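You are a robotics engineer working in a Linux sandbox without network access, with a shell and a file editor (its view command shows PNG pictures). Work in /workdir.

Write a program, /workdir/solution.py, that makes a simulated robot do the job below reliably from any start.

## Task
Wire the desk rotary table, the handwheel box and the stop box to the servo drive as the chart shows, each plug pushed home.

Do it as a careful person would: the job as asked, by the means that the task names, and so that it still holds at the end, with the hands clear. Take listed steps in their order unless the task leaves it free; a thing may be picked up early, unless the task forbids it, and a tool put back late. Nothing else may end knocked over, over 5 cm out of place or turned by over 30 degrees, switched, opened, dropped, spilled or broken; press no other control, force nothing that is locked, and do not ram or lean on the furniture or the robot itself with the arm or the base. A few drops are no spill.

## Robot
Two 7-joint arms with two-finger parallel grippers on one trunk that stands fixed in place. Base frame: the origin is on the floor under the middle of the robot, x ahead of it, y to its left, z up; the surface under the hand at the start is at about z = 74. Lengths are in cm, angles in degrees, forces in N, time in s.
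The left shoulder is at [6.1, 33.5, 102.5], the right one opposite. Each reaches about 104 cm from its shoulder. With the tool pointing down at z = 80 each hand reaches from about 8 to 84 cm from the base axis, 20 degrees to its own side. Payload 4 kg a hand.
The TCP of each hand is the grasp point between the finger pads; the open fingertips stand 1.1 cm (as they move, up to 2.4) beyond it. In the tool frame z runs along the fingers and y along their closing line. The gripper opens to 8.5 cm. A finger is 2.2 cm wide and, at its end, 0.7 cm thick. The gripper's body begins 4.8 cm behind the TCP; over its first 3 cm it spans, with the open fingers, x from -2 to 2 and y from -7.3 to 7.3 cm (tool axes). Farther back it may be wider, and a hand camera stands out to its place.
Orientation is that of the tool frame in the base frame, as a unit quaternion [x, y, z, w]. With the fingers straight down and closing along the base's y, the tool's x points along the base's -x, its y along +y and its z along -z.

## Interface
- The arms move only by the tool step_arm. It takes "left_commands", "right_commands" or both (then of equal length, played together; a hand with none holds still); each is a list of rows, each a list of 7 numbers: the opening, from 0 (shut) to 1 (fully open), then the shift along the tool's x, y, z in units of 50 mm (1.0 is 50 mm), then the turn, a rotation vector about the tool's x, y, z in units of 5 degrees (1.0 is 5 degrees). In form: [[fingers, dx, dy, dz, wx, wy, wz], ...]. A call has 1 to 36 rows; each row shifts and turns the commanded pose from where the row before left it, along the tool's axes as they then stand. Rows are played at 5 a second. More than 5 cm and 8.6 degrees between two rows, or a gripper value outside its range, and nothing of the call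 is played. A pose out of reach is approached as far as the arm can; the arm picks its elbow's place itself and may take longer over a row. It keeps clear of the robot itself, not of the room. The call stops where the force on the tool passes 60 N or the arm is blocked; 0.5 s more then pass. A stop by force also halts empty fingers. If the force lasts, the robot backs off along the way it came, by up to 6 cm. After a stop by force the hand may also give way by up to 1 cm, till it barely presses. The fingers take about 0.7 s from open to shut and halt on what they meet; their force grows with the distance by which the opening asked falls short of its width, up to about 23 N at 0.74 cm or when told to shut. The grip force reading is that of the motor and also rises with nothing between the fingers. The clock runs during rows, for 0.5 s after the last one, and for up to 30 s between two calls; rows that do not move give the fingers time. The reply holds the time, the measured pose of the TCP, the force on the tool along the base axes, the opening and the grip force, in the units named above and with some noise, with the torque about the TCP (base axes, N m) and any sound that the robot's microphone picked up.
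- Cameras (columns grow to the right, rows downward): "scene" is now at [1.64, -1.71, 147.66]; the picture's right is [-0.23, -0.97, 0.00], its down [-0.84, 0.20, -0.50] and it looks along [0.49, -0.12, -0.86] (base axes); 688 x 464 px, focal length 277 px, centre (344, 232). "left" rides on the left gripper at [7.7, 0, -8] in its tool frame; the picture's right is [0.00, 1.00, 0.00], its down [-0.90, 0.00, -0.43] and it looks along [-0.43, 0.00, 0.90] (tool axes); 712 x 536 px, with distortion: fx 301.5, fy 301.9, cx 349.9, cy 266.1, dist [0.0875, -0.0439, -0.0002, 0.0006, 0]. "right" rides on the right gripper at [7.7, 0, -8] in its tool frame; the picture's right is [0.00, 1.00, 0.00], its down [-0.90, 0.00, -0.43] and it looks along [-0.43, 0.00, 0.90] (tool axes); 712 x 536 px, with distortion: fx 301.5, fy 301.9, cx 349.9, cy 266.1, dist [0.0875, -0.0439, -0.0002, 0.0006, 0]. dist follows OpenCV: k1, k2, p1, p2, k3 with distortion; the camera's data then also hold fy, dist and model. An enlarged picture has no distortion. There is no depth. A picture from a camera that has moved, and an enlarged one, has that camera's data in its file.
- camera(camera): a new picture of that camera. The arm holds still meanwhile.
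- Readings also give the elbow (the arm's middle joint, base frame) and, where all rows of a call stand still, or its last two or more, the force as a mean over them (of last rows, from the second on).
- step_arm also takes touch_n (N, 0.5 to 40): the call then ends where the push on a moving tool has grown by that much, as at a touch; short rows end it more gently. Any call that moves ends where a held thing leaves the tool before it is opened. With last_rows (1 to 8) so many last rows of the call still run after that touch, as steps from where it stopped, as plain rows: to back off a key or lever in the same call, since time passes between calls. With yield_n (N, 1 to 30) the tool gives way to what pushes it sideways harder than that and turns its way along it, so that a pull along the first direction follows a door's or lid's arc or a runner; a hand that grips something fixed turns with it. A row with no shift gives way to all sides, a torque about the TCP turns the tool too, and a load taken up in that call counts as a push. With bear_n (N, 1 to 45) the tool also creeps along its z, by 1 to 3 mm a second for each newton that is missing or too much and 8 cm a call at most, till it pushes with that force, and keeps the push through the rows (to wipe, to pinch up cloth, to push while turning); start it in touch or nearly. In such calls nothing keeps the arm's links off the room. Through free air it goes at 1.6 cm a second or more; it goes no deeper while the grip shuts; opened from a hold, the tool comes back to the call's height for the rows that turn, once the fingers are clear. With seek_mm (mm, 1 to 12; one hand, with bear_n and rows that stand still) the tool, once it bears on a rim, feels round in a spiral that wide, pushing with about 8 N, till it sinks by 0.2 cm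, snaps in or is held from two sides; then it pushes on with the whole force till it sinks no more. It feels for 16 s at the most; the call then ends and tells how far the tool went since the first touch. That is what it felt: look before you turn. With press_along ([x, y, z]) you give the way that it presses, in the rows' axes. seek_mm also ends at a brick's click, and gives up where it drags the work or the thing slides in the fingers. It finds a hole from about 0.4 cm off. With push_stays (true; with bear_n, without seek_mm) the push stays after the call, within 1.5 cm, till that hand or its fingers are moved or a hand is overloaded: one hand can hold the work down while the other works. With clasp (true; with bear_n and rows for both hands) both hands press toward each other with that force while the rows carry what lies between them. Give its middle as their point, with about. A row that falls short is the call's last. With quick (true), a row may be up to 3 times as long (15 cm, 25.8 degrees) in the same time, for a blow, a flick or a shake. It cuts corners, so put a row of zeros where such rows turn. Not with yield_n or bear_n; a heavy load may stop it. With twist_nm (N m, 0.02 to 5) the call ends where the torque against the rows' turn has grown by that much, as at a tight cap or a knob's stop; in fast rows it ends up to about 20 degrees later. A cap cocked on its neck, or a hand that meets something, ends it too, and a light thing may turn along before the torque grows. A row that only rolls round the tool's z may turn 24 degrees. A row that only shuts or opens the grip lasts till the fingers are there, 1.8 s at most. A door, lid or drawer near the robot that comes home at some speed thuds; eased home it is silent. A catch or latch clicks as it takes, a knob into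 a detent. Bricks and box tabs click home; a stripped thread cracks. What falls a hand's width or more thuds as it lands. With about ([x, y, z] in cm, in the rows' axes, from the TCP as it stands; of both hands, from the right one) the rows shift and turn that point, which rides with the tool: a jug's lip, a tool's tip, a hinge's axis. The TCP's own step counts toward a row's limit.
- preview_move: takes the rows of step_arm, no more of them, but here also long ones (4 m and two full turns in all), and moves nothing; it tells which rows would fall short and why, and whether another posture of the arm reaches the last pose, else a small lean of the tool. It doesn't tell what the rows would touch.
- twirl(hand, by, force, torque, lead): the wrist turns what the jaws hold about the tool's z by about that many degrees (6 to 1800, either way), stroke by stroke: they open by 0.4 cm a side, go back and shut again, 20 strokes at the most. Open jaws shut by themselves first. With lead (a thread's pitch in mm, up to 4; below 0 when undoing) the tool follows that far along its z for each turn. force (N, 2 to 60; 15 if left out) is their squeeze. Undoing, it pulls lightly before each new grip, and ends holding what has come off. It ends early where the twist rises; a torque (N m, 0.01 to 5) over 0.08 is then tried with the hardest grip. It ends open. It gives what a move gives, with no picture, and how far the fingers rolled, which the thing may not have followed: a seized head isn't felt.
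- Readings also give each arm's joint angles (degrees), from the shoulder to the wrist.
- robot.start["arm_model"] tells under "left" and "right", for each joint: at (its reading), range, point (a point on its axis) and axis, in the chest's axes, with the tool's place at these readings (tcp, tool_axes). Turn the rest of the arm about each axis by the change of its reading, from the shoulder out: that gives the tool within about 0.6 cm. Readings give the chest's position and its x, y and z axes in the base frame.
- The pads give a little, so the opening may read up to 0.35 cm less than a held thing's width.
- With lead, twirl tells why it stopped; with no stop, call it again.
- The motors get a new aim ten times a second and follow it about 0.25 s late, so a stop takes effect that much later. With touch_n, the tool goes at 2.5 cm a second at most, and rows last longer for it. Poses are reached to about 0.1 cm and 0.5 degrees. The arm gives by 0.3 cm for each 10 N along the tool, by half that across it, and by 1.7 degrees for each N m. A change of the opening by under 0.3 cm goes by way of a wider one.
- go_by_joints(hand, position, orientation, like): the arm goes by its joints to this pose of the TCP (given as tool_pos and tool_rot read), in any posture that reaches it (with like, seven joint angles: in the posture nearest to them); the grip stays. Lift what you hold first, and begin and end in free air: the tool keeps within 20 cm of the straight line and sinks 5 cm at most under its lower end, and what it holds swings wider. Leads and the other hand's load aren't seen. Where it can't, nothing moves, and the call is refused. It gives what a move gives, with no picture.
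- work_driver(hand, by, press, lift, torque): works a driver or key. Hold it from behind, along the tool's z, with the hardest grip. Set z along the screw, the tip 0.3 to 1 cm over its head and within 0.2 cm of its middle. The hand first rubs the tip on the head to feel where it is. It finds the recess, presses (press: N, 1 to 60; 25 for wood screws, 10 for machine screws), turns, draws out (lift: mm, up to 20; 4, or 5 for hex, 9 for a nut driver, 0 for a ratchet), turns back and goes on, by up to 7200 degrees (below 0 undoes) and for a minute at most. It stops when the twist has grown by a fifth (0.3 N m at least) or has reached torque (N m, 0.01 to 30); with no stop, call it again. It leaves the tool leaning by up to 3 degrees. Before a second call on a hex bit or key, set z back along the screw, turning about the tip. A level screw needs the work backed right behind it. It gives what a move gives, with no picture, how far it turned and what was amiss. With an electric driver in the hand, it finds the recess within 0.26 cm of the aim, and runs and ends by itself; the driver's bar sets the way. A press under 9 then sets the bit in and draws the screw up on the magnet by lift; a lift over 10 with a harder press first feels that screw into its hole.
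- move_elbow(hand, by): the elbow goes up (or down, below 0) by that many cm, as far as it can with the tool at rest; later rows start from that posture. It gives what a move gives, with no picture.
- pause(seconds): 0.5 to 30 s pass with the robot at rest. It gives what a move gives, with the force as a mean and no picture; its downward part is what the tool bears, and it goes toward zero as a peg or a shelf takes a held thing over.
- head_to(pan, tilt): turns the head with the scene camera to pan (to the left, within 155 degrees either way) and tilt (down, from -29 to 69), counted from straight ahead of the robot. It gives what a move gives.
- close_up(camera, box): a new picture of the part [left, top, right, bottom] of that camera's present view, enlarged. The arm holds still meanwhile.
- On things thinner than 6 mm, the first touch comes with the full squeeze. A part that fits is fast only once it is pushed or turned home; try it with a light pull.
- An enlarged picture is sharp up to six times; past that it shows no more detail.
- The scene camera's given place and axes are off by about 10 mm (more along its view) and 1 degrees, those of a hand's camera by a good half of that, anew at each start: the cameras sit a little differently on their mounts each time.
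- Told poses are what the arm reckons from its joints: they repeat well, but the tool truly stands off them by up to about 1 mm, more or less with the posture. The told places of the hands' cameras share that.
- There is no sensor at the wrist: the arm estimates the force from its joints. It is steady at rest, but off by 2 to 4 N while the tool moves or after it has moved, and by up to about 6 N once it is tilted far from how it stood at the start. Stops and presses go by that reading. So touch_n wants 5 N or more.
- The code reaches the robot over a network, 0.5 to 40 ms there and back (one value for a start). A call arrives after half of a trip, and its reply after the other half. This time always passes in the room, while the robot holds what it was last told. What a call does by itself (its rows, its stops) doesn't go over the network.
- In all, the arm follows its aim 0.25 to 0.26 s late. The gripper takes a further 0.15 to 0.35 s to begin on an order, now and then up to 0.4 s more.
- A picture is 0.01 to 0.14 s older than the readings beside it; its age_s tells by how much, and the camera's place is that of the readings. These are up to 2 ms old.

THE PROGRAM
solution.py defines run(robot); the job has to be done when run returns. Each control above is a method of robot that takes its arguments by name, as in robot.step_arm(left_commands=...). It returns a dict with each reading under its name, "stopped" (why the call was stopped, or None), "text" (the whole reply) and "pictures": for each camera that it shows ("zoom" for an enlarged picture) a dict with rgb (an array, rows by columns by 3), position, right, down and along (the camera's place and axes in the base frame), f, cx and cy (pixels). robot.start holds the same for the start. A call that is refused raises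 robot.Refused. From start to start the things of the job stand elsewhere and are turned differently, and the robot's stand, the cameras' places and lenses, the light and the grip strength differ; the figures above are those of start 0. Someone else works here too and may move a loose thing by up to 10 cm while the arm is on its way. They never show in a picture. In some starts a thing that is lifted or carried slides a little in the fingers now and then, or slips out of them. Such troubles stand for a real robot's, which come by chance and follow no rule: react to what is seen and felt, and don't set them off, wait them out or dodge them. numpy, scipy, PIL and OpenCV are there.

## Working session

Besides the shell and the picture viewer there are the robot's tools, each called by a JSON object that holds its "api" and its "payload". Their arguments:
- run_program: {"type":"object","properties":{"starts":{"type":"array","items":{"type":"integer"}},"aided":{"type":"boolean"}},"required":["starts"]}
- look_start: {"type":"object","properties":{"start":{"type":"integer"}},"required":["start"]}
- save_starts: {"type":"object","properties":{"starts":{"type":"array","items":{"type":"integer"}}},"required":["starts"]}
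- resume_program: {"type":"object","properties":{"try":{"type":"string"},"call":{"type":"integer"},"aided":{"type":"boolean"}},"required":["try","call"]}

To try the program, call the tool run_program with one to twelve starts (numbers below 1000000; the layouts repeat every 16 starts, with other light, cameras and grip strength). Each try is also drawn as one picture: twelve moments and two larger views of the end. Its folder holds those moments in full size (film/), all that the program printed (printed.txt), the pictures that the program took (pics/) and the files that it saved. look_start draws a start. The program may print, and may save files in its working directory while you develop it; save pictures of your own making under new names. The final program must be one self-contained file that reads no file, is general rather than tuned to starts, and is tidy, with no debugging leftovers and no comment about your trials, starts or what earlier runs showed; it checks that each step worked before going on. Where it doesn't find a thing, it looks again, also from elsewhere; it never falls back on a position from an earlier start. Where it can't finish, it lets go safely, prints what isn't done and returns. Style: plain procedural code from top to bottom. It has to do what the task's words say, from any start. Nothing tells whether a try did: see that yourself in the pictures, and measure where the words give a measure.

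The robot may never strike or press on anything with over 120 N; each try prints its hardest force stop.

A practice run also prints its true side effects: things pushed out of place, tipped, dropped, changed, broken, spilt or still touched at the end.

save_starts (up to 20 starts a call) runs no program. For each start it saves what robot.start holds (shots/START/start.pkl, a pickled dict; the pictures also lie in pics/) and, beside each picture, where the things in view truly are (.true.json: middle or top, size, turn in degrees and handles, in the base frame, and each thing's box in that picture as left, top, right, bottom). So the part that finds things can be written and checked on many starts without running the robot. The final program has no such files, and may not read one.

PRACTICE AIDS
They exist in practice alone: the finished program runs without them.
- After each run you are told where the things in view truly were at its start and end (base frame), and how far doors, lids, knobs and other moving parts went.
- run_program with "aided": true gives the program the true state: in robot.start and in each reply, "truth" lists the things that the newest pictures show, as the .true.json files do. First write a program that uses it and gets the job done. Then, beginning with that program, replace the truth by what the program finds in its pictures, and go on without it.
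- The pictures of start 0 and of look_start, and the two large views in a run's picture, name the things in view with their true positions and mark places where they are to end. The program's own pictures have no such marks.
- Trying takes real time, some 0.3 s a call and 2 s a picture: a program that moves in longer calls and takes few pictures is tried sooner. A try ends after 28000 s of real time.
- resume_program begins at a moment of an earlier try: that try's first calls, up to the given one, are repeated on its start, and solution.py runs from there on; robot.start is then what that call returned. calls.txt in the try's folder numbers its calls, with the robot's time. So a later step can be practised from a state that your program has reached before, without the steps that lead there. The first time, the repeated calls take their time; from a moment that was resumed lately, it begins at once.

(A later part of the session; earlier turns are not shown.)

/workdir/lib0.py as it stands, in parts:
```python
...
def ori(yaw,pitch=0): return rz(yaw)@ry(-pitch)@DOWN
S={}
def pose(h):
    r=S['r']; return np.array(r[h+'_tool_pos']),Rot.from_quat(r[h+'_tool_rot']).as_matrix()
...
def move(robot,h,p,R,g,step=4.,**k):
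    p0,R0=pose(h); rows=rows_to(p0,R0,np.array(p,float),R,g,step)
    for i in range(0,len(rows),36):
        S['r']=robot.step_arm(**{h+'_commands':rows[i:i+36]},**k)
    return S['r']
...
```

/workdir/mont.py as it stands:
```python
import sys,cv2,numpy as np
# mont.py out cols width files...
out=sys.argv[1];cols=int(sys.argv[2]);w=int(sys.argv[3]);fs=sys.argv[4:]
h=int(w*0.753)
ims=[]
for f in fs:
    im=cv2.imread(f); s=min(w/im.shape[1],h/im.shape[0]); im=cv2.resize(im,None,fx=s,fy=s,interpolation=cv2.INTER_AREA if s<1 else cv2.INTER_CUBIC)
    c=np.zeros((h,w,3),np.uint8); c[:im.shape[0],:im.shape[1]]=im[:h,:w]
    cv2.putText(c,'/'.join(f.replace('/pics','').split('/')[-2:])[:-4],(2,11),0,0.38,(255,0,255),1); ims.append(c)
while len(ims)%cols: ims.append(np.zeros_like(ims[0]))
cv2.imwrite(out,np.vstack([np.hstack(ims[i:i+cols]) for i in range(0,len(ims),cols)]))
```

View /workdir/pics/a.png

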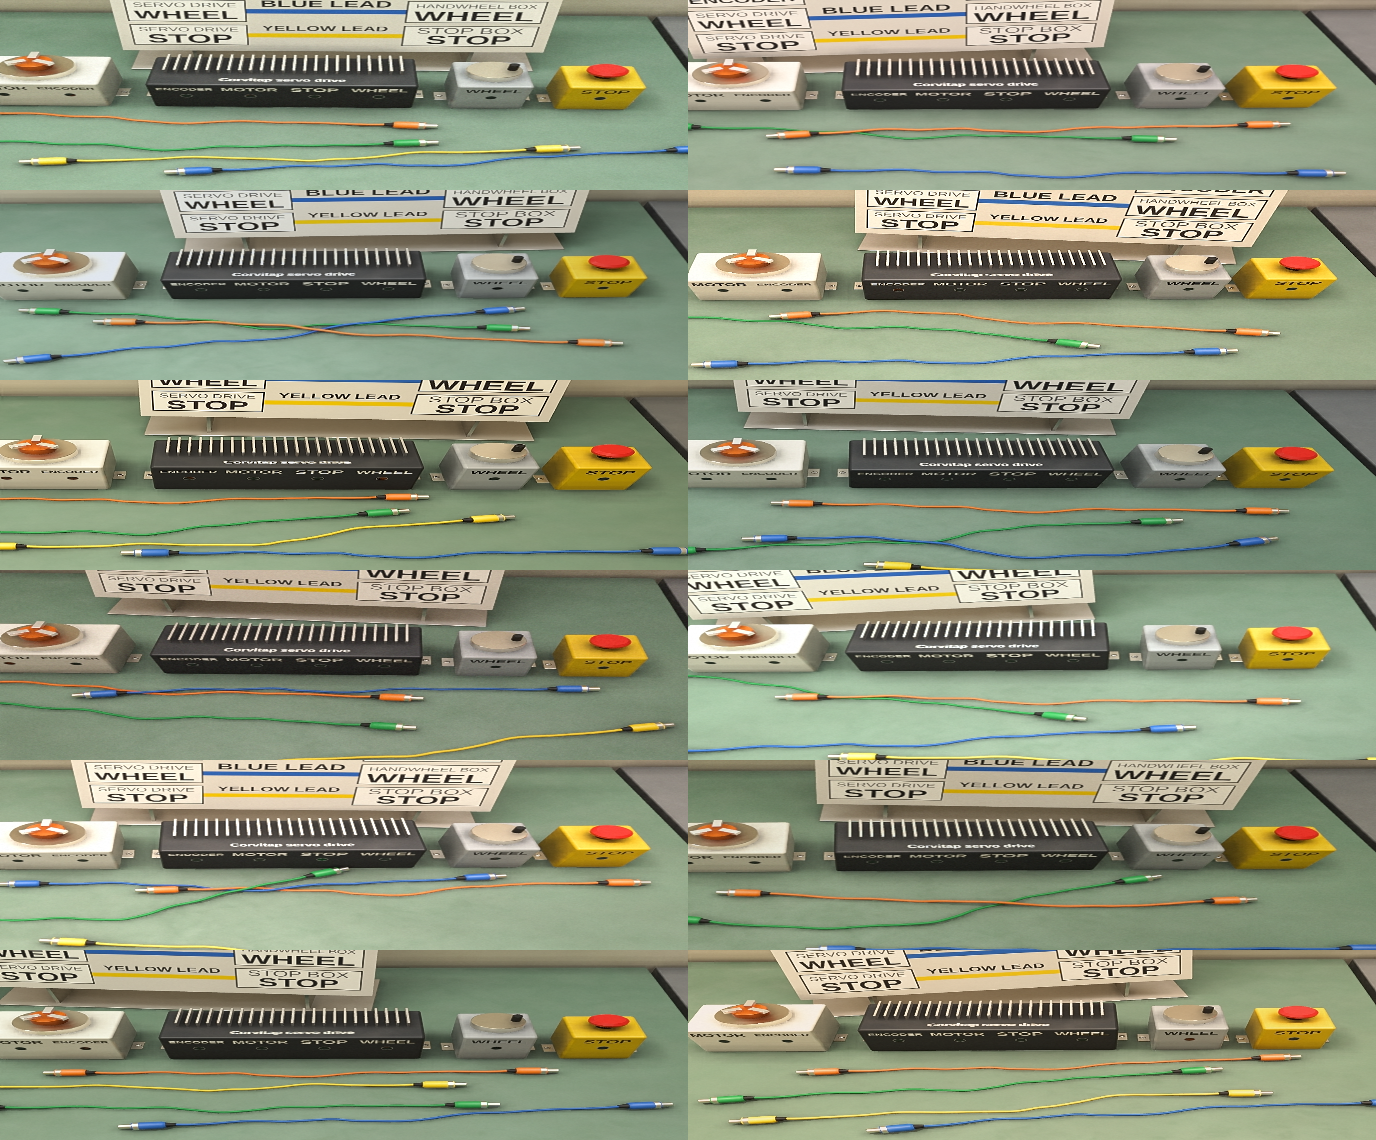

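```bash
cd /workdir; cat >> lib0.py <<'E'
LOG=[]
def snap(robot,h,box=None,tag=''):
    r=robot.camera(camera=h) if box is None else robot.close_up(camera=h,box=box)
    pic=list(r['pictures'].values())[0]; pic=dict(pic); pic['hand']=h; pic['tag']=tag; pic['truth']=r.get('truth')
    if h!='scene': pic['pose']=pose(h); pic['width']=S['r'][h+'_grip_width']
    LOG.append(pic); return pic
def brief(r,h,tag=''):
    extra=[l for l in r['text'].split('\n') if not l.startswith(('left','right','chest','head','clock'))]
    print(tag,r['clock'],r[h+'_tool_pos'],'F',r[h+'_force'],'w',r[h+'_grip_width'],r[h+'_gripper_force'],r['stopped'],[e[:200] for e in extra if not e.startswith('truth')])
E
cat lib0.py > solution.py; cat >> solution.py <<'E'
def run(robot):
    S['r']=robot.start
    move(robot,'left',[35,45,100],ori(45),1)
    for h,s,ys in (('right',-1,[-33,-22,-10]),('left',1,[8,-2,-12])):
        for y,yaw,pitch,d in ((ys[0],0,20,23),(ys[2],0,20,23),(ys[1],40,15,22),(ys[1],80,0,22),(ys[1],0,0,22)):
            R=ori(s*yaw,pitch)
            T=np.array([50,y,77.5])
            if yaw==80: T=T+[-10,0,0]
            if pitch==0 and yaw==0: T=T+[-3,0,0]
            p=T-d*R@np.array([-.43,0,.903])-R@np.array([7.7,0,-8])
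            r=move(robot,h,p,R,1); brief(r,h); print(r[h+'_joint angles'])
            snap(robot,h,tag='cal')
        if h=='right': move(robot,'right',[35,-45,100],ori(-45),1)
    h='left'
    move(robot,h,[29.9,0.4,86],ori(85),1)
    r=move(robot,h,[29.9+.67,0.4+7.7,77.5],ori(85),1); snap(robot,h,[260,55,440,190],'top')
    r=move(robot,h,[29.9,0.4,80],ori(85),.4); snap(robot,h)
    r=move(robot,h,[29.9,0.4,77.2],ori(85),.3); brief(r,h)
    r=move(robot,h,[29.9,0.4,75.5],ori(85),.3,step=.05,touch_n=5); brief(r,h,'touch')
    r=move(robot,h,[29.9,0.4,76.5],ori(85),.3); brief(r,h)
    S['r']=r=robot.step_arm(left_commands=[[0,0,0,0,0,0,0]]*3); brief(r,h,'shut')
    snap(robot,h); snap(robot,h,[250,260,450,410],'held')
    r=move(robot,h,[29.9,0.4,82],ori(85),0); brief(r,h)
    snap(robot,h,[250,260,450,410],'held')
    r=move(robot,h,[42,-13.5,82],ori(0),0,step=2); brief(r,h)
    r=move(robot,h,[45,-13.5,79.3],ori(0),0,step=2); brief(r,h)
    snap(robot,h);snap(robot,h,[250,260,450,410],'held'); snap(robot,'scene',[200,130,480,320])
    pickle.dump(LOG,open('log.pkl','wb'))
E
```

```text
(no output)
```

{"api": "run_program", "payload": {"starts": [0], "aided": true}}

```text
start 0: the program ran to its end; ended at 45 s after 40 calls; force stops 0; side effects: stop lead a is still touched; picture: runs/005_start0/film.png
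truly, at the start (base frame, cm): orange lead middle [43.0, -11.6, 74.3]; orange plug middle [46.2, 10.4, 74.7], turned -9.0 degrees; orange plug middle [41.6, -33.7, 74.7], turned 1.0 degrees; green lead middle [40.3, -1.5, 74.3]; green plug middle [45.2, 20.2, 74.7], turned -13.0 degrees; green plug middle [35.7, -23.2, 74.7], turned -13.0 degrees; blue lead middle [39.1, -18.7, 74.3]; blue plug middle [39.8, 3.5, 74.7], turned 77.0 degrees; blue plug middle [38.9, -40.9, 74.7], turned 2.0 degrees; yellow lead middle [27.9, -21.8, 74.3]; yellow plug middle [29.9, 0.4, 74.7], turned -5.0 degrees; yellow plug middle [26.1, -43.9, 74.7], turned -5.0 degrees; wiring chart middle [70.5, -7.4, 91.4], turned -80.0 degrees; motor cover middle [49.0, 46.5, 75.0], turned -70.0 degrees
truly, at the end (base frame, cm): orange lead middle [43.0, -11.6, 74.3]; orange plug middle [46.2, 10.4, 74.7], turned -9.0 degrees; orange plug middle [41.6, -33.7, 74.7], turned 1.0 degrees; green lead middle [40.3, -1.5, 74.3]; green plug middle [45.2, 20.2, 74.7], turned -13.0 degrees; green plug middle [35.7, -23.2, 74.7], turned -13.0 degrees; blue lead middle [39.1, -18.7, 74.3]; blue plug middle [39.8, 3.5, 74.7], turned 77.0 degrees; blue plug middle [38.9, -40.9, 74.7], turned 2.0 degrees; yellow lead middle [30.0, -25.4, 75.0]; yellow plug middle [45.1, -13.5, 77.5], turned -169.0 degrees; yellow plug middle [26.2, -45.7, 74.8], turned 8.0 degrees; wiring chart middle [70.5, -7.4, 91.4], turned -80.0 degrees; new disc middle [39.5, -76.0, 76.2], turned -90.0 degrees; disc carrier middle [39.5, -76.0, 75.1], turned -90.0 degrees
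 4.9 [43.55, -32.98, 88.75] F [-0.9, -1.9, -0.5] w 8.53 0.0 None []
[-54.1, 32.1, -74.2, 130.8, 67.7, 38.1, 112.4]
 6.6 [43.39, -10.01, 88.73] F [-1.1, -0.8, -0.3] w 8.53 0.2 None []
[-2.7, 36.4, -62.9, 117.4, 67.2, 53.0, 81.1]
 8.3 [46.47, -18.96, 88.51] F [0.6, 0.5, 0.8] w 8.53 0.0 None []
[-8.6, 36.4, -55.8, 110.2, 54.5, 58.7, 64.8]
 10.1 [39.65, -20.31, 89.46] F [0.3, -0.7, 0.1] w 8.53 0.0 None []
[-20.2, 30.1, -57.0, 114.3, 32.1, 52.8, 46.3]
 12.8 [45.24, -21.97, 89.26] F [-1.0, -0.7, 0.4] w 8.53 0.0 None []
[-28.5, 48.0, -75.2, 105.4, 50.1, 68.9, 117.0]
 17.2 [43.59, 7.91, 88.63] F [-1.2, 1.3, 0.0] w 8.53 0.0 None []
[21.7, 25.8, -28.3, 115.0, 46.8, 37.3, 97.0]
 18.9 [43.53, -11.95, 88.81] F [-1.2, 0.0, 0.5] w 8.53 0.1 None []
[42.6, 41.9, -28.4, 84.9, 45.9, 55.7, 90.8]
 20.6 [46.35, -4.97, 88.47] F [-1.5, -0.1, 0.7] w 8.53 0.0 None []
[39.5, 43.7, -21.8, 77.6, 32.6, 66.5, 69.0]
 23.1 [39.59, -3.67, 89.45] F [-0.7, 0.6, -0.6] w 8.53 0.0 None []
[34.8, 35.7, -20.7, 88.5, 14.4, 58.5, 41.0]
 25.6 [45.3, -1.9, 89.31] F [-1.7, 0.7, 0.3] w 8.53 0.0 None []
[19.0, 43.8, -40.8, 82.0, 29.8, 65.2, 115.3]
 32.3 [29.91, 0.47, 77.24] F [-2.8, 0.5, 0.4] w 2.52 0.1 None []
touch 37.1 [29.93, 0.41, 76.41] F [-0.9, 0.2, 0.8] w 2.52 0.0 stopped in row 22 (left hand): the force on the tool changed by as much as was asked; the commanded pose now lies on the row's line, as far along as the tool got ["stopped in row 22 (left hand): the force on the tool changed by as much as was asked; the commanded pose now lies on the row's line, as far along as the tool got"]
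 37.9 [29.93, 0.41, 76.51] F [-1.9, 0.2, -0.2] w 2.52 0.1 None []
shut 39.6 [29.92, 0.42, 76.5] F [-0.4, -0.1, -0.6] w 1.45 22.9 None []
 40.5 [29.82, 0.34, 82.04] F [-2.0, 0.6, -1.4] w 1.45 23.1 None []
 43.4 [41.86, -13.52, 81.95] F [-2.0, 1.8, 0.5] w 1.45 22.8 None []
 44.5 [45.17, -13.5, 79.33] F [-2.9, -0.3, -0.7] w 1.45 23.0 None []
```

```bash
cd /workdir; P=runs/005_start0; cat $P/printed.txt; ls $P; python3 mont.py pics/a.png 3 480 $(ls $P/pics/*.png | tail -n 8); python3 mont.py pics/b.png 4 356 $(ls $P/pics/*.png | tail -n +4 | head -10)
```

```text
 4.9 [43.55, -32.98, 88.75] F [-0.9, -1.9, -0.5] w 8.53 0.0 None []
[-54.1, 32.1, -74.2, 130.8, 67.7, 38.1, 112.4]
 6.6 [43.39, -10.01, 88.73] F [-1.1, -0.8, -0.3] w 8.53 0.2 None []
[-2.7, 36.4, -62.9, 117.4, 67.2, 53.0, 81.1]
 8.3 [46.47, -18.96, 88.51] F [0.6, 0.5, 0.8] w 8.53 0.0 None []
[-8.6, 36.4, -55.8, 110.2, 54.5, 58.7, 64.8]
 10.1 [39.65, -20.31, 89.46] F [0.3, -0.7, 0.1] w 8.53 0.0 None []
[-20.2, 30.1, -57.0, 114.3, 32.1, 52.8, 46.3]
 12.8 [45.24, -21.97, 89.26] F [-1.0, -0.7, 0.4] w 8.53 0.0 None []
[-28.5, 48.0, -75.2, 105.4, 50.1, 68.9, 117.0]
 17.2 [43.59, 7.91, 88.63] F [-1.2, 1.3, 0.0] w 8.53 0.0 None []
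[21.7, 25.8, -28.3, 115.0, 46.8, 37.3, 97.0]
 18.9 [43.53, -11.95, 88.81] F [-1.2, 0.0, 0.5] w 8.53 0.1 None []
[42.6, 41.9, -28.4, 84.9, 45.9, 55.7, 90.8]
 20.6 [46.35, -4.97, 88.47] F [-1.5, -0.1, 0.7] w 8.53 0.0 None []
[39.5, 43.7, -21.8, 77.6, 32.6, 66.5, 69.0]
 23.1 [39.59, -3.67, 89.45] F [-0.7, 0.6, -0.6] w 8.53 0.0 None []
[34.8, 35.7, -20.7, 88.5, 14.4, 58.5, 41.0]
 25.6 [45.3, -1.9, 89.31] F [-1.7, 0.7, 0.3] w 8.53 0.0 None []
[19.0, 43.8, -40.8, 82.0, 29.8, 65.2, 115.3]
 32.3 [29.91, 0.47, 77.24] F [-2.8, 0.5, 0.4] w 2.52 0.1 None []
touch 37.1 [29.93, 0.41, 76.41] F [-0.9, 0.2, 0.8] w 2.52 0.0 stopped in row 22 (left hand): the force on the tool changed by as much as was asked; the commanded pose now lies on the row's line, as far along as the tool got ["stopped in row 22 (left hand): the force on the tool changed by as much as was asked; the commanded pose now lies on the row's line, as far along as the tool got"]
 37.9 [29.93, 0.41, 76.51] F [-1.9, 0.2, -0.2] w 2.52 0.1 None []
shut 39.6 [29.92, 0.42, 76.5] F [-0.4, -0.1, -0.6] w 1.45 22.9 None []
 40.5 [29.82, 0.34, 82.04] F [-2.0, 0.6, -1.4] w 1.45 23.1 None []
 43.4 [41.86, -13.52, 81.95] F [-2.0, 1.8, 0.5] w 1.45 22.8 None []
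 44.5 [45.17, -13.5, 79.33] F [-2.9, -0.3, -0.7] w 1.45 23.0 None []
calls.txt
film
film.png
log.pkl
pics
printed.txt
solution.py
```

View /workdir/pics/a.png

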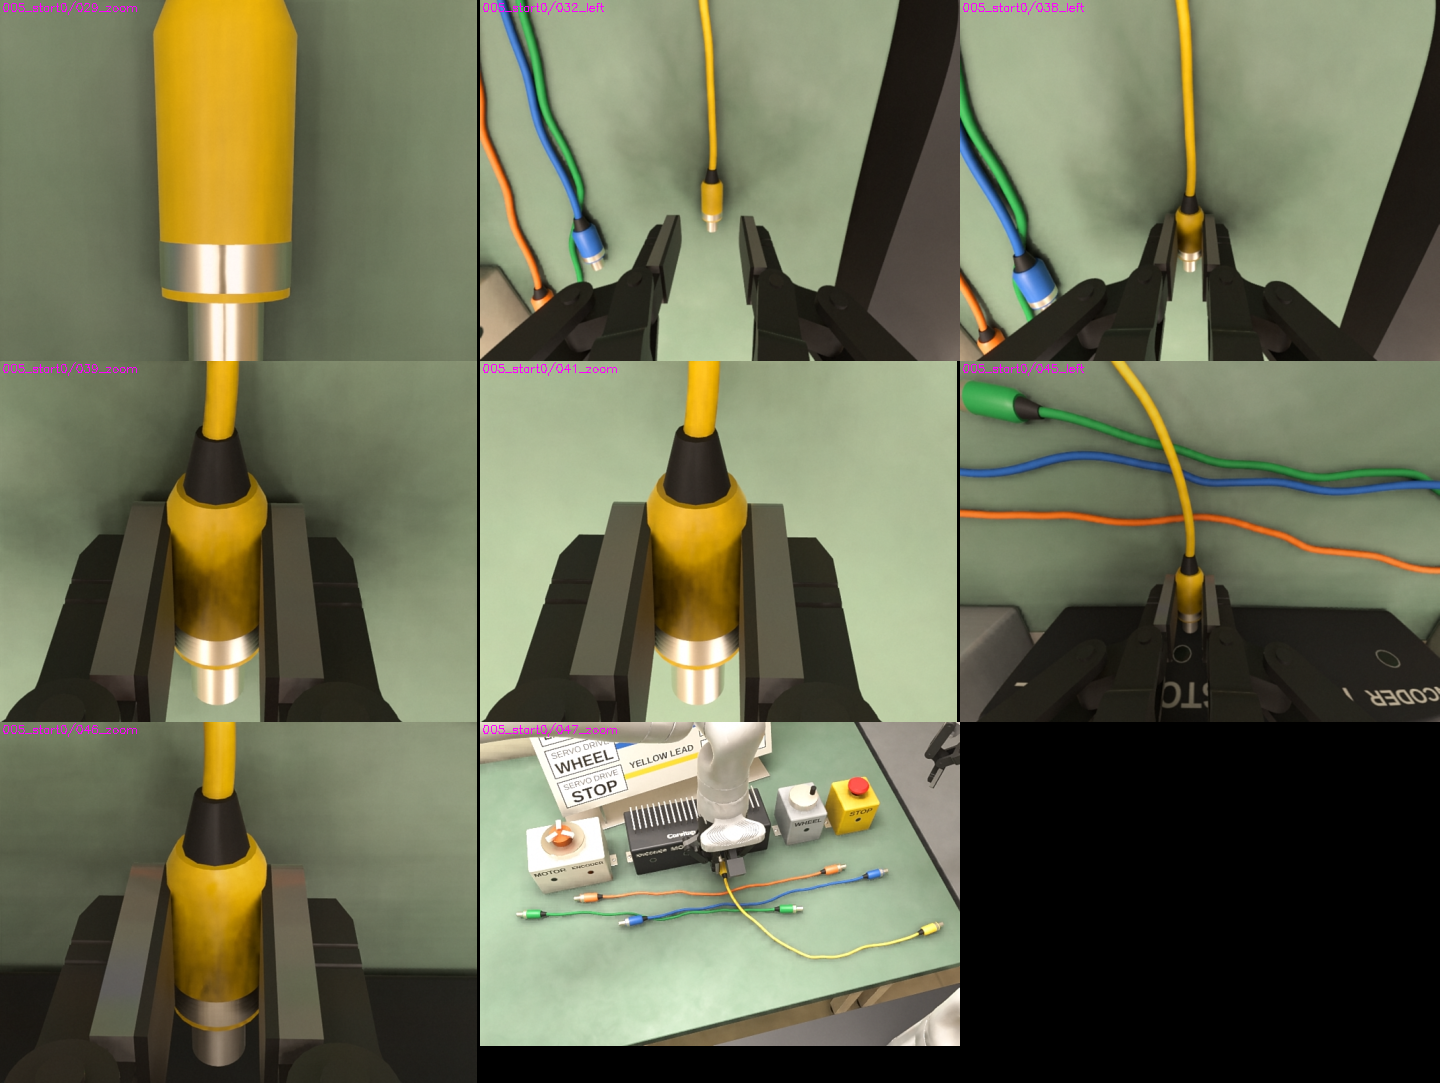

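View /workdir/pics/b.png

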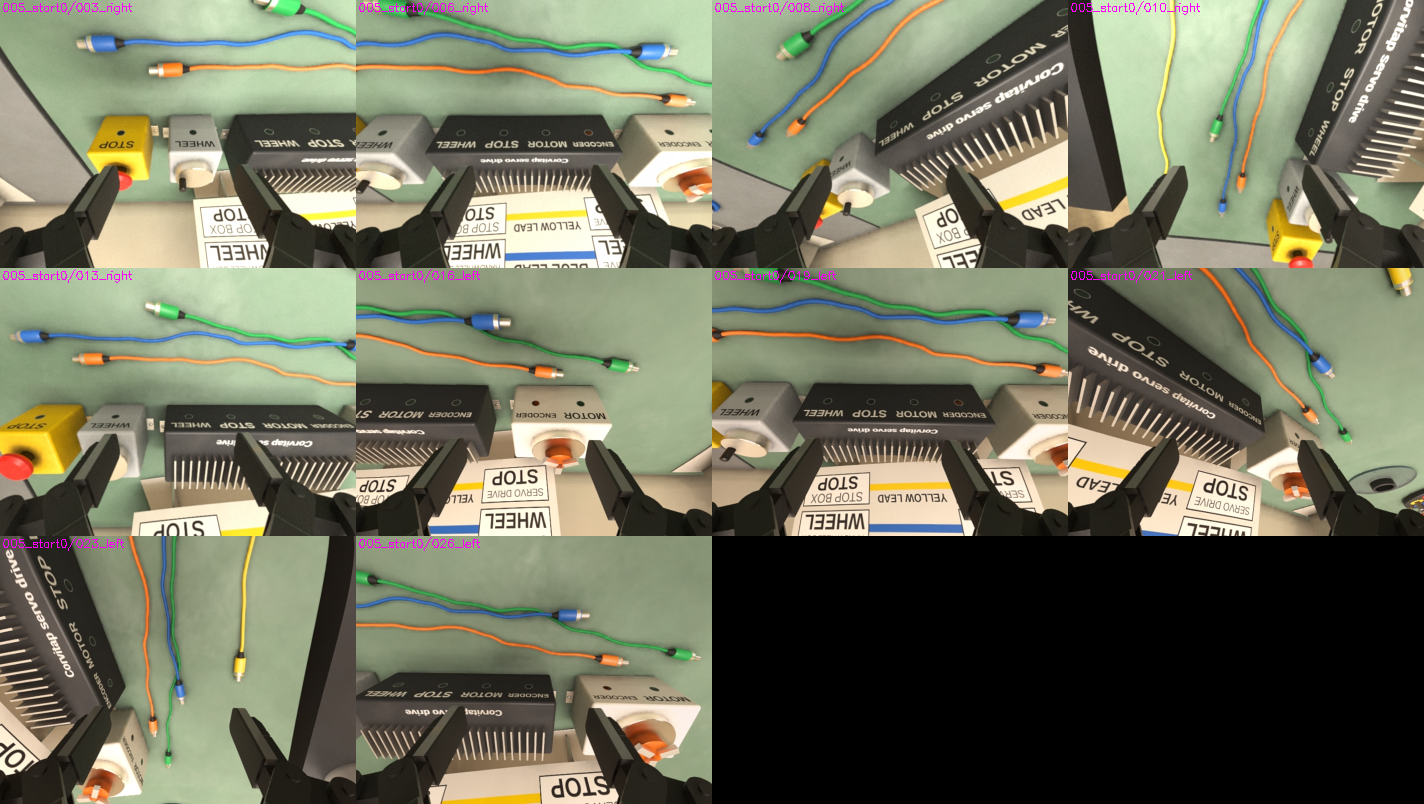

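```bash
cd /workdir; cat > t1.py <<'E'
import numpy as np, cv2, pickle
from scipy.spatial.transform import Rotation as Rot
from scipy.optimize import least_squares
from scipy import ndimage
L=pickle.load(open('runs/005_start0/log.pkl','rb'))
def cam(pic,fix):
    A=np.stack([pic['right'],pic['down'],pic['along']],1)
    return pic['position']+A@fix[:3], A@Rot.from_rotvec(np.radians(fix[3:6])).as_matrix()
def proj(pic,P,fix=np.zeros(7)):
    o,A=cam(pic,fix); d=(P-o)@A; z=np.maximum(d[...,2],1e-3); x=d[...,0]/z;y=d[...,1]/z
    if 'dist' in pic:
        k1,k2,p1,p2,k3=pic['dist']; r2=np.minimum(x*x+y*y,2.4); k=1+k1*r2+k2*r2**2+k3*r2**3
        x,y=x*k+2*p1*x*y+p2*(r2+2*x*x),y*k+p1*(r2+2*y*y)+2*p2*x*y
    s=1+fix[6]/100
    return np.stack([pic['cx']+s*pic['f']*x+OFF,pic['cy']+s*pic.get('fy',pic['f'])*y+OFF],-1)
OFF=0
def sockets(pic,xf):
    ys=np.arange(25,-50,-.05); zs=np.arange(84,73,-.05)
    P=np.stack(np.broadcast_arrays(xf,ys[None],zs[:,None]),-1)
    uv=proj(pic,P).astype(np.float32)
    im=cv2.remap(pic['rgb'],uv[...,0],uv[...,1],cv2.INTER_CUBIC)
    g=cv2.GaussianBlur(np.log(im.astype(np.float32).mean(2)+25),(0,0),0.8)
    G=cv2.Sobel(g,-1,1,0)/8+1j*cv2.Sobel(g,-1,0,1)/8
    G=G**2/(abs(G)**2+0.025**2)
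    k=np.arange(-24,25)*.05; Z=k[None]+1j*k[:,None]; r=abs(Z)
    w=np.exp(-.5*((r-.42)/.1)**2); K=w*np.exp(2j*np.angle(Z))/w.sum()
    o=((r>.75)&(r<1.2)).astype(np.float32)
    a=cv2.filter2D(G.real,-1,K.real)+cv2.filter2D(G.imag,-1,K.imag)
    s=a-cv2.filter2D(abs(G),-1,o/o.sum())
    out=[]
    for i,j in zip(*np.nonzero((a==ndimage.maximum_filter(a,21))&(s>.08))):
        if not(0<i<len(zs)-1 and 0<j<len(ys)-1): continue
        di=(a[i-1,j]-a[i+1,j])/2/(a[i-1,j]+a[i+1,j]-2*a[i,j]); dj=(a[i,j-1]-a[i,j+1])/2/(a[i,j-1]+a[i,j+1]-2*a[i,j])
        p=P[i,j]-[0,dj*.05,di*.05]; out.append((p,s[i,j]))
    return sorted(out,key=lambda t:-t[0][1]),im
if __name__=='__main__':
    obs=[];ims=[]
    Y=np.array([16,10.5,-2.5,-8,-14,-20,-30,-39])
    for pic in L:
        if pic['tag']!='cal': continue
        out,im=sockets(pic,50.); ims.append(im[30:200])
        print(pic['hand'],[(round(p[1],1).item(),round(p[2],1).item(),round(float(s),2)) for p,s in out])
        for p,s in out:
            if s>.15 and abs(p[2]-77.8)<1 and abs(Y-p[1]).min()<2.2: obs.append((pic,np.argmin(abs(Y-p[1])),proj(pic,p)))
    cv2.imwrite('pics/a.png',np.vstack(ims)[...,::-1][:1020])
    def res(v):
        F={'left':v[:7],'right':v[7:14]}; X=v[14:].reshape(-1,3)
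        return np.concatenate([(proj(p,X[i],F[p['hand']])-uv)/.5 for p,i,uv in obs]+[v[:14]/.5])
    v=np.r_[np.zeros(14),np.c_[Y*0+50,Y,Y*0+77.8].ravel()]
    r=least_squares(res,v,loss='soft_l1'); np.set_printoptions(precision=2,suppress=True,linewidth=150)
    print(r.x[:7],r.x[7:14]);print(r.x[14:].reshape(-1,3).T); print(np.std(r.fun[:-14])*.5, abs(r.fun[:-14]).max()*.5)
    print(np.sqrt(np.diag(np.linalg.inv(r.jac.T@r.jac))))
E
python3 t1.py
```

```text
right [(-12.4, 76.9, 0.46), (-12.9, 79.3, 0.17), (-14.3, 79.5, 0.23), (-18.9, 77.0, 0.5), (-30.2, 77.1, 0.81), (-39.4, 79.3, 0.08), (-41.2, 77.2, 0.77), (-41.7, 79.6, 0.36), (-43.1, 79.8, 0.28)]
right [(17.3, 76.8, 0.09), (13.0, 79.3, 0.29), (11.4, 79.3, 0.15), (10.6, 77.0, 0.78), (10.6, 79.3, 0.22), (9.7, 79.3, 0.17), (1.2, 79.4, 0.13), (-1.2, 79.4, 0.17), (-1.2, 77.1, 0.49), (-1.9, 83.3, 0.11), (-2.0, 79.4, 0.11), (-5.6, 82.3, 0.09), (-6.7, 79.5, 0.27), (-7.7, 77.2, 0.48), (-8.8, 79.5, 0.23), (-14.2, 77.2, 0.5), (-14.7, 79.5, 0.2), (-16.1, 79.8, 0.2), (-20.6, 77.3, 0.49), (-24.5, 76.6, 0.13), (-31.9, 77.4, 0.78)]
right [(0.6, 75.2, 0.12), (-0.9, 76.7, 0.37), (-5.8, 82.6, 0.12), (-6.3, 79.1, 0.35), (-7.3, 76.7, 0.47), (-8.4, 79.1, 0.32), (-13.0, 82.6, 0.25), (-13.9, 76.7, 0.47), (-14.0, 82.6, 0.13), (-14.4, 79.1, 0.23), (-15.8, 79.4, 0.24), (-16.1, 82.6, 0.26), (-20.5, 76.7, 0.32), (-32.2, 76.7, 0.71)]
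right [(-6.4, 79.1, 0.37), (-6.8, 82.7, 0.11), (-7.4, 76.6, 0.46), (-8.5, 79.1, 0.28), (-9.7, 82.8, 0.08), (-12.1, 78.7, 0.08), (-13.1, 82.8, 0.28), (-14.0, 76.7, 0.46), (-14.1, 82.8, 0.13), (-14.5, 79.1, 0.21), (-15.9, 79.3, 0.27), (-16.2, 82.8, 0.26), (-20.5, 76.7, 0.39), (-31.9, 76.7, 0.71), (-43.0, 76.7, 0.65)]
right [(2.8, 78.7, 0.1), (-5.5, 78.8, 0.08), (-6.4, 76.3, 0.13), (-13.0, 76.4, 0.35), (-13.6, 78.8, 0.08), (-15.0, 79.1, 0.24), (-16.5, 82.5, 0.19), (-19.7, 76.5, 0.35), (-23.8, 78.1, 0.15), (-29.7, 81.3, 0.08), (-31.2, 76.6, 0.77), (-42.3, 76.7, 0.7), (-42.8, 79.1, 0.23), (-44.2, 79.3, 0.16)]
left [(18.0, 82.0, 0.09), (16.3, 80.4, 0.42), (15.4, 78.1, 0.76), (14.3, 80.4, 0.42), (11.1, 80.3, 0.28), (9.5, 80.3, 0.22), (8.7, 78.0, 0.74), (8.7, 80.3, 0.29), (7.9, 80.2, 0.24), (7.0, 80.3, 0.12), (-0.6, 80.1, 0.3), (-2.2, 80.1, 0.19), (-3.0, 77.8, 0.62), (-3.0, 80.1, 0.22), (-3.8, 80.1, 0.15), (-4.7, 80.0, 0.09), (-8.5, 80.0, 0.36), (-9.5, 77.6, 0.59), (-10.6, 80.0, 0.33), (-16.0, 77.5, 0.47)]
left [(11.0, 80.7, 0.15), (10.2, 78.3, 0.78), (10.2, 80.6, 0.28), (9.4, 80.6, 0.2), (8.5, 80.6, 0.12), (0.9, 80.5, 0.22), (-0.7, 80.5, 0.19), (-1.5, 78.1, 0.58), (-1.5, 80.5, 0.24), (-2.3, 80.5, 0.16), (-7.0, 80.4, 0.37), (-7.9, 78.1, 0.63), (-9.0, 80.4, 0.33), (-14.4, 78.0, 0.63), (-14.9, 80.3, 0.3), (-16.3, 80.5, 0.3), (-20.9, 77.9, 0.6), (-24.8, 77.1, 0.1), (-32.3, 77.7, 0.75)]
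left [(10.7, 77.6, 0.57), (1.0, 79.9, 0.13), (-0.6, 79.9, 0.14), (-1.4, 77.4, 0.48), (-1.5, 79.8, 0.22), (-2.3, 79.8, 0.15), (-6.3, 83.3, 0.27), (-7.1, 79.8, 0.36), (-8.0, 77.4, 0.52), (-9.2, 79.8, 0.36), (-10.1, 83.1, 0.09), (-10.4, 80.0, 0.1), (-12.8, 79.4, 0.11), (-13.5, 83.1, 0.2), (-14.5, 83.1, 0.11), (-14.6, 77.3, 0.54), (-15.2, 79.7, 0.37), (-16.6, 83.0, 0.16), (-16.6, 79.9, 0.35), (-21.2, 77.2, 0.44)]
left [(17.1, 80.5, 0.09), (16.4, 78.3, 0.78), (15.3, 80.6, 0.08), (12.2, 80.5, 0.23), (9.9, 78.1, 0.76), (0.9, 80.3, 0.15), (-0.7, 80.3, 0.13), (-1.5, 77.9, 0.51), (-1.5, 80.2, 0.24), (-2.3, 80.2, 0.13), (-6.9, 80.1, 0.37), (-7.8, 77.7, 0.59), (-8.9, 80.1, 0.35), (-12.4, 79.7, 0.09), (-14.2, 77.6, 0.59), (-14.7, 79.9, 0.37), (-16.1, 80.1, 0.31)]
left [(17.0, 80.3, 0.28), (16.1, 78.0, 0.77), (15.0, 80.3, 0.28), (11.9, 80.2, 0.28), (10.3, 80.2, 0.15), (9.5, 77.8, 0.81), (9.5, 80.2, 0.23), (8.7, 80.2, 0.16), (6.3, 82.9, 0.09), (1.0, 74.2, 0.09), (0.2, 80.0, 0.19), (-1.4, 80.0, 0.13), (-2.2, 77.6, 0.53), (-2.2, 79.9, 0.19), (-3.0, 79.9, 0.12), (-5.6, 83.5, 0.14), (-7.7, 79.9, 0.29), (-8.7, 77.5, 0.52), (-9.8, 79.8, 0.25), (-15.2, 77.4, 0.51), (-15.7, 79.7, 0.21), (-17.1, 79.9, 0.26), (-21.8, 77.2, 0.35)]
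[ 0.36 -0.19  0.74  0.5  -0.38 -0.64 -0.15] [-0.11  0.12  0.2  -0.04  0.11  0.41  0.04]
[[ 48.99  49.02  49.06  49.07  49.07  49.08  49.08  50.84]
 [ 15.08   8.91  -1.96  -7.96 -13.97 -19.98 -30.5  -38.4 ]
 [ 78.38  78.34  78.31  78.3   78.28  78.27  78.26  78.72]]
0.6254410726088403 1.90754797878418Traceback (most recent call last):
  File "/workdir/t1.py", line 52, in <module>
    print(np.sqrt(np.diag(np.linalg.inv(r.jac.T@r.jac))))
                          ~~~~~~~~~~~~~^^^^^^^^^^^^^^^
    ainv = _umath_linalg.inv(a, signature=signature)
    raise LinAlgError("Singular matrix")
numpy.linalg.LinAlgError: Singular matrix
```

View /workdir/pics/a.png

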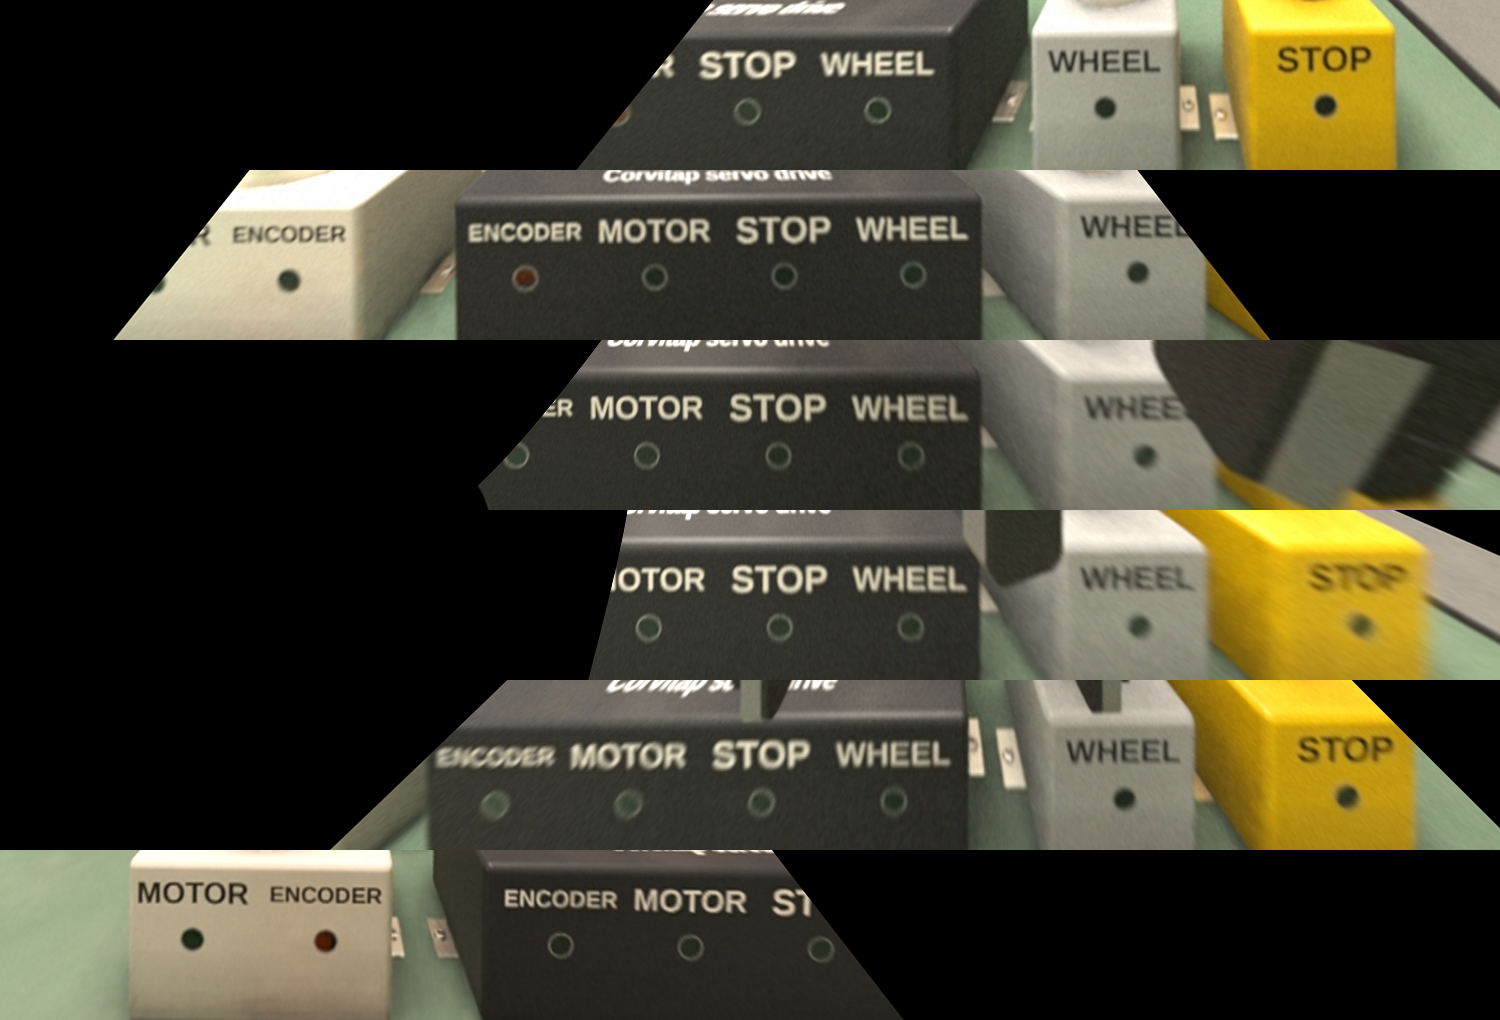

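```bash
cd /workdir; sed -i 's/def sockets(pic,xf):/def sockets(pic,xf,fix=np.zeros(7)):/; s/uv=proj(pic,P).astype/uv=proj(pic,P,fix).astype/' t1.py; cat > t2.py <<'E'
from t1 import *
np.set_printoptions(precision=2,suppress=True,linewidth=150)
Y=np.array([15,9,-2,-8,-14,-20,-30.5,-40.5])
v=np.r_[np.zeros(14),np.c_[Y*0+49,Y,Y*0+78.3].ravel()]
for it in range(2):
    obs=[]
    F={'left':v[:7],'right':v[7:14]}
    for pic in L:
        if pic['tag']!='cal': continue
        out,im=sockets(pic,49.,F[pic['hand']])
        for p,s in out:
            if s>.3 and abs(p[2]-78.3)<1.3 and abs(Y-p[1]).min()<2.2: obs.append((pic,np.argmin(abs(Y-p[1])),proj(pic,p,F[pic['hand']])))
    def res(v):
        F={'left':v[:7],'right':v[7:14]}; X=v[14:].reshape(-1,3)
        return np.concatenate([(proj(p,X[i],F[p['hand']])-uv)/.5 for p,i,uv in obs]+[v[:14]/.5])
    r=least_squares(res,v,loss='soft_l1'); v=r.x
    print(r.x[:7],r.x[7:14]);print(r.x[14:].reshape(-1,3).T); print(len(obs),np.std(r.fun[:-14])*.5, abs(r.fun[:-14]).max()*.5)
print(np.sqrt(np.diag(np.linalg.inv(r.jac.T@r.jac))))
e=r.fun[:-14].reshape(-1,2)*.5
for pic in L[:10]:
    k=[j for j,o in enumerate(obs) if o[0] is pic]; p,R=pic['pose']; print(pic['hand'],e[k].mean(0),e[k].std(0),R.T@(pic['position']-p),R.T@pic['along']*100)
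E
python3 t2.py; tail -n 8 runs/005_start0/calls.txt
cat lib0.py > solution.py; cat >> solution.py <<'E'
def run(robot):
    h='left'
    S['r']=robot.pause(seconds=.5)
    r=move(robot,h,[45.8,-13.98,80.05],ori(0),0,step=1); brief(r,h)
    S['r']=r=robot.pause(seconds=.5); brief(r,h)
    snap(robot,h,[250,280,450,430],'held')
    for i in range(12):
        S['r']=r=robot.step_arm(left_commands=[[0,-.02,0,0,0,0,0]]*2+[[0]*7]*2); brief(r,h)
        if r['left_force'][0]<-22: break
    p=snap(robot,h,[250,280,450,430],'held'); print([t for t in p['truth'] if t['name']=='yellow plug'])
    for i in range(6):
        S['r']=r=robot.step_arm(left_commands=[[0,.01,0,0,0,0,0]]*2+[[0]*7]*2); brief(r,h,'pull')
    p=snap(robot,h,[250,280,450,430],'held'); print([t for t in p['truth'] if t['name']=='yellow plug'])
E
```

```text
[ 0.38 -0.32  0.82  0.4  -0.48 -0.61 -0.44] [-0.18  0.01  0.11 -0.05  0.11  0.35  0.05]
[[ 48.86  48.96  49.07  49.04  49.    49.01  48.94  48.92]
 [ 15.     8.9   -2.    -7.99 -14.   -20.02 -30.55 -40.78]
 [ 78.4   78.26  78.16  78.23  78.23  78.2   78.27  78.27]]
49 0.670942844014717 2.2624147760213305
[ 0.4  -0.27  0.78  0.47 -0.51 -0.58 -0.19] [-0.17  0.02  0.08 -0.04  0.12  0.34  0.16]
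[[ 48.98  49.    49.08  49.05  49.    49.01  48.95  48.92]
 [ 15.07   8.9   -1.99  -7.98 -13.99 -20.01 -30.55 -40.77]
 [ 78.3   78.26  78.17  78.23  78.25  78.21  78.27  78.27]]
51 0.678951154816085 1.860378103549948
[0.05 0.08 0.1  0.18 0.11 0.1  0.46 0.05 0.08 0.11 0.17 0.11 0.07 0.47 0.1  0.07 0.1  0.05 0.04 0.07 0.05 0.04 0.07 0.03 0.02 0.07 0.02 0.02 0.06
 0.03 0.03 0.07 0.04 0.04 0.07 0.08 0.07 0.1 ]
right [-0.02  0.26] [0.3  0.32] [ 7.73  0.02 -7.91] [-43.16   0.07  90.22]
right [0.12 0.25] [0.74 0.25] [ 7.69  0.01 -7.92] [-42.98   0.09  90.3 ]
right [-0.26 -0.62] [0.68 0.67] [ 7.72  0.03 -7.93] [-42.94   0.05  90.31]
right [ 0.29 -0.18] [0.12 0.32] [ 7.75  0.   -7.89] [-43.03   0.08  90.27]
right [-0.23  0.12] [0.37 0.12] [ 7.69  0.07 -7.87] [-43.11  -0.08  90.23]
left [0.2  0.04] [0.19 0.23] [ 7.59  0.1  -8.07] [-43.12  -0.1   90.23]
left [ 0.08 -1.13] [0.38 0.18] [ 7.56  0.07 -8.11] [-43.03  -0.04  90.28]
left [-0.22  1.26] [0.3  0.62] [ 7.58 -0.06 -8.12] [-42.98   0.06  90.3 ]
left [ 0.99 -0.22] [0.29 0.38] [ 7.64 -0.11 -8.1 ] [-43.15   0.13  90.21]
left [-0.91  0.23] [0.43 0.27] [ 7.62  0.09 -8.1 ] [-43.04  -0.02  90.26]
33 39.6 s close_up
34 40.5 s step_arm
35 40.5 s close_up
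36 43.4 s step_arm
37 44.5 s step_arm
38 44.5 s camera
39 44.5 s close_up
40 44.5 s close_up
```

{"api": "resume_program", "payload": {"try": "005_start0", "call": 37, "aided": true}}

```text
start 0: the program ran to its end; ended at 71 s after 24 calls; force stops 0; side effects: stop lead a is still touched; picture: runs/006_start0/film.png
truly, at the start (base frame, cm): orange lead middle [43.0, -11.6, 74.3]; orange plug middle [46.2, 10.4, 74.7], turned -9.0 degrees; orange plug middle [41.6, -33.7, 74.7], turned 1.0 degrees; green lead middle [40.3, -1.5, 74.3]; green plug middle [45.2, 20.2, 74.7], turned -13.0 degrees; green plug middle [35.7, -23.2, 74.7], turned -13.0 degrees; blue lead middle [39.1, -18.7, 74.3]; blue plug middle [39.8, 3.5, 74.7], turned 77.0 degrees; blue plug middle [38.9, -40.9, 74.7], turned 2.0 degrees; yellow lead middle [27.9, -21.8, 74.3]; yellow plug middle [29.9, 0.4, 74.7], turned -5.0 degrees; yellow plug middle [26.1, -43.9, 74.7], turned -5.0 degrees; wiring chart middle [70.5, -7.4, 91.4], turned -80.0 degrees; motor cover middle [49.0, 46.5, 75.0], turned -70.0 degrees
truly, at the end (base frame, cm): orange lead middle [43.0, -11.6, 74.3]; orange plug middle [46.2, 10.4, 74.7], turned -9.0 degrees; orange plug middle [41.6, -33.7, 74.7], turned 1.0 degrees; green lead middle [40.3, -1.5, 74.3]; green plug middle [45.2, 20.2, 74.7], turned -13.0 degrees; green plug middle [35.7, -23.2, 74.7], turned -13.0 degrees; blue lead middle [39.1, -18.7, 74.3]; blue plug middle [39.8, 3.5, 74.7], turned 77.0 degrees; blue plug middle [38.9, -40.9, 74.7], turned 2.0 degrees; yellow lead middle [31.5, -25.7, 75.3]; yellow plug middle [47.3, -14.0, 78.2], turned -29.0 degrees; yellow plug middle [26.2, -45.7, 74.8], turned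 8.0 degrees; wiring chart middle [70.5, -7.4, 91.4], turned -80.0 degrees; new disc middle [39.5, -76.0, 76.2], turned -90.0 degrees; disc carrier middle [39.5, -76.0, 75.1], turned -90.0 degrees
 46.4 [45.76, -14.05, 80.08] F [-2.7, 2.0, -1.9] w 1.45 23.0 None []
 47.4 [45.77, -14.04, 80.08] F [-2.0, 1.9, -2.2] w 1.45 22.6 None []
 48.8 [45.97, -13.98, 80.08] F [-2.2, 0.0, 0.0] w 1.45 23.1 None []
 50.1 [46.1, -14.04, 79.99] F [-2.7, -0.3, 1.4] w 1.45 22.7 None []
 51.4 [46.37, -14.01, 80.03] F [-2.5, 0.4, -0.5] w 1.45 22.8 None []
 52.7 [46.51, -14.04, 80.03] F [-1.5, -0.4, -0.5] w 1.45 22.8 None []
 54.0 [46.68, -14.01, 79.98] F [-4.4, 0.7, -2.4] w 1.45 22.8 None []
 55.3 [46.84, -14.0, 79.98] F [-5.9, 1.8, -2.5] w 1.45 22.3 None []
 56.6 [46.94, -13.99, 79.98] F [-8.1, 1.8, -2.2] w 1.45 22.7 None []
 57.9 [47.09, -13.99, 80.0] F [-6.7, 3.0, -1.8] w 1.45 22.9 None []
 59.2 [47.14, -13.99, 80.01] F [-8.7, 3.2, -1.6] w 1.45 22.8 None []
 60.6 [47.26, -14.0, 79.98] F [-12.1, 4.5, -0.5] w 1.45 22.6 None []
 61.9 [47.31, -14.01, 79.99] F [-13.5, 5.4, -0.7] w 1.45 23.0 None []
 63.2 [47.36, -14.0, 80.0] F [-15.0, 4.5, -0.9] w 1.45 22.9 None []
[{'name': 'yellow plug', 'centre': [47.3, -14.0, 78.2], 'size': [1.4, 1.4, 5.0], 'yaw': -21.0, 'tilt': 89, 'foot_top_z': [77.5, 79.0]}, {'name': 'yellow plug', 'centre': [26.2, -45.7, 74.8], 'size': [1.4, 1.4, 5.0], 'yaw': 8.0, 'tilt': 90, 'foot_top_z': [73.9, 75.6]}]
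pull 64.5 [47.36, -14.0, 80.0] F [-14.9, 4.5, -0.8] w 1.45 22.7 None []
pull 65.8 [47.35, -14.01, 79.99] F [-11.6, 4.1, -1.0] w 1.45 22.9 None []
pull 67.1 [47.35, -14.01, 79.99] F [-10.2, 2.8, -1.0] w 1.45 23.2 None []
pull 68.4 [47.35, -14.0, 79.99] F [-8.6, 2.4, -1.3] w 1.45 23.0 None []
pull 69.7 [47.35, -14.0, 79.98] F [-6.6, 1.5, -1.9] w 1.45 23.5 None []
pull 71.0 [47.34, -14.0, 79.98] F [-5.4, 1.9, -2.3] w 1.45 23.5 None []
[{'name': 'yellow plug', 'centre': [47.3, -14.0, 78.2], 'size': [1.4, 1.4, 5.0], 'yaw': -29.0, 'tilt': 90, 'foot_top_z': [77.5, 78.9]}, {'name': 'yellow plug', 'centre': [26.2, -45.7, 74.8], 'size': [1.4, 1.4, 5.0], 'yaw': 8.0, 'tilt': 90, 'foot_top_z': [73.9, 75.6]}]
```

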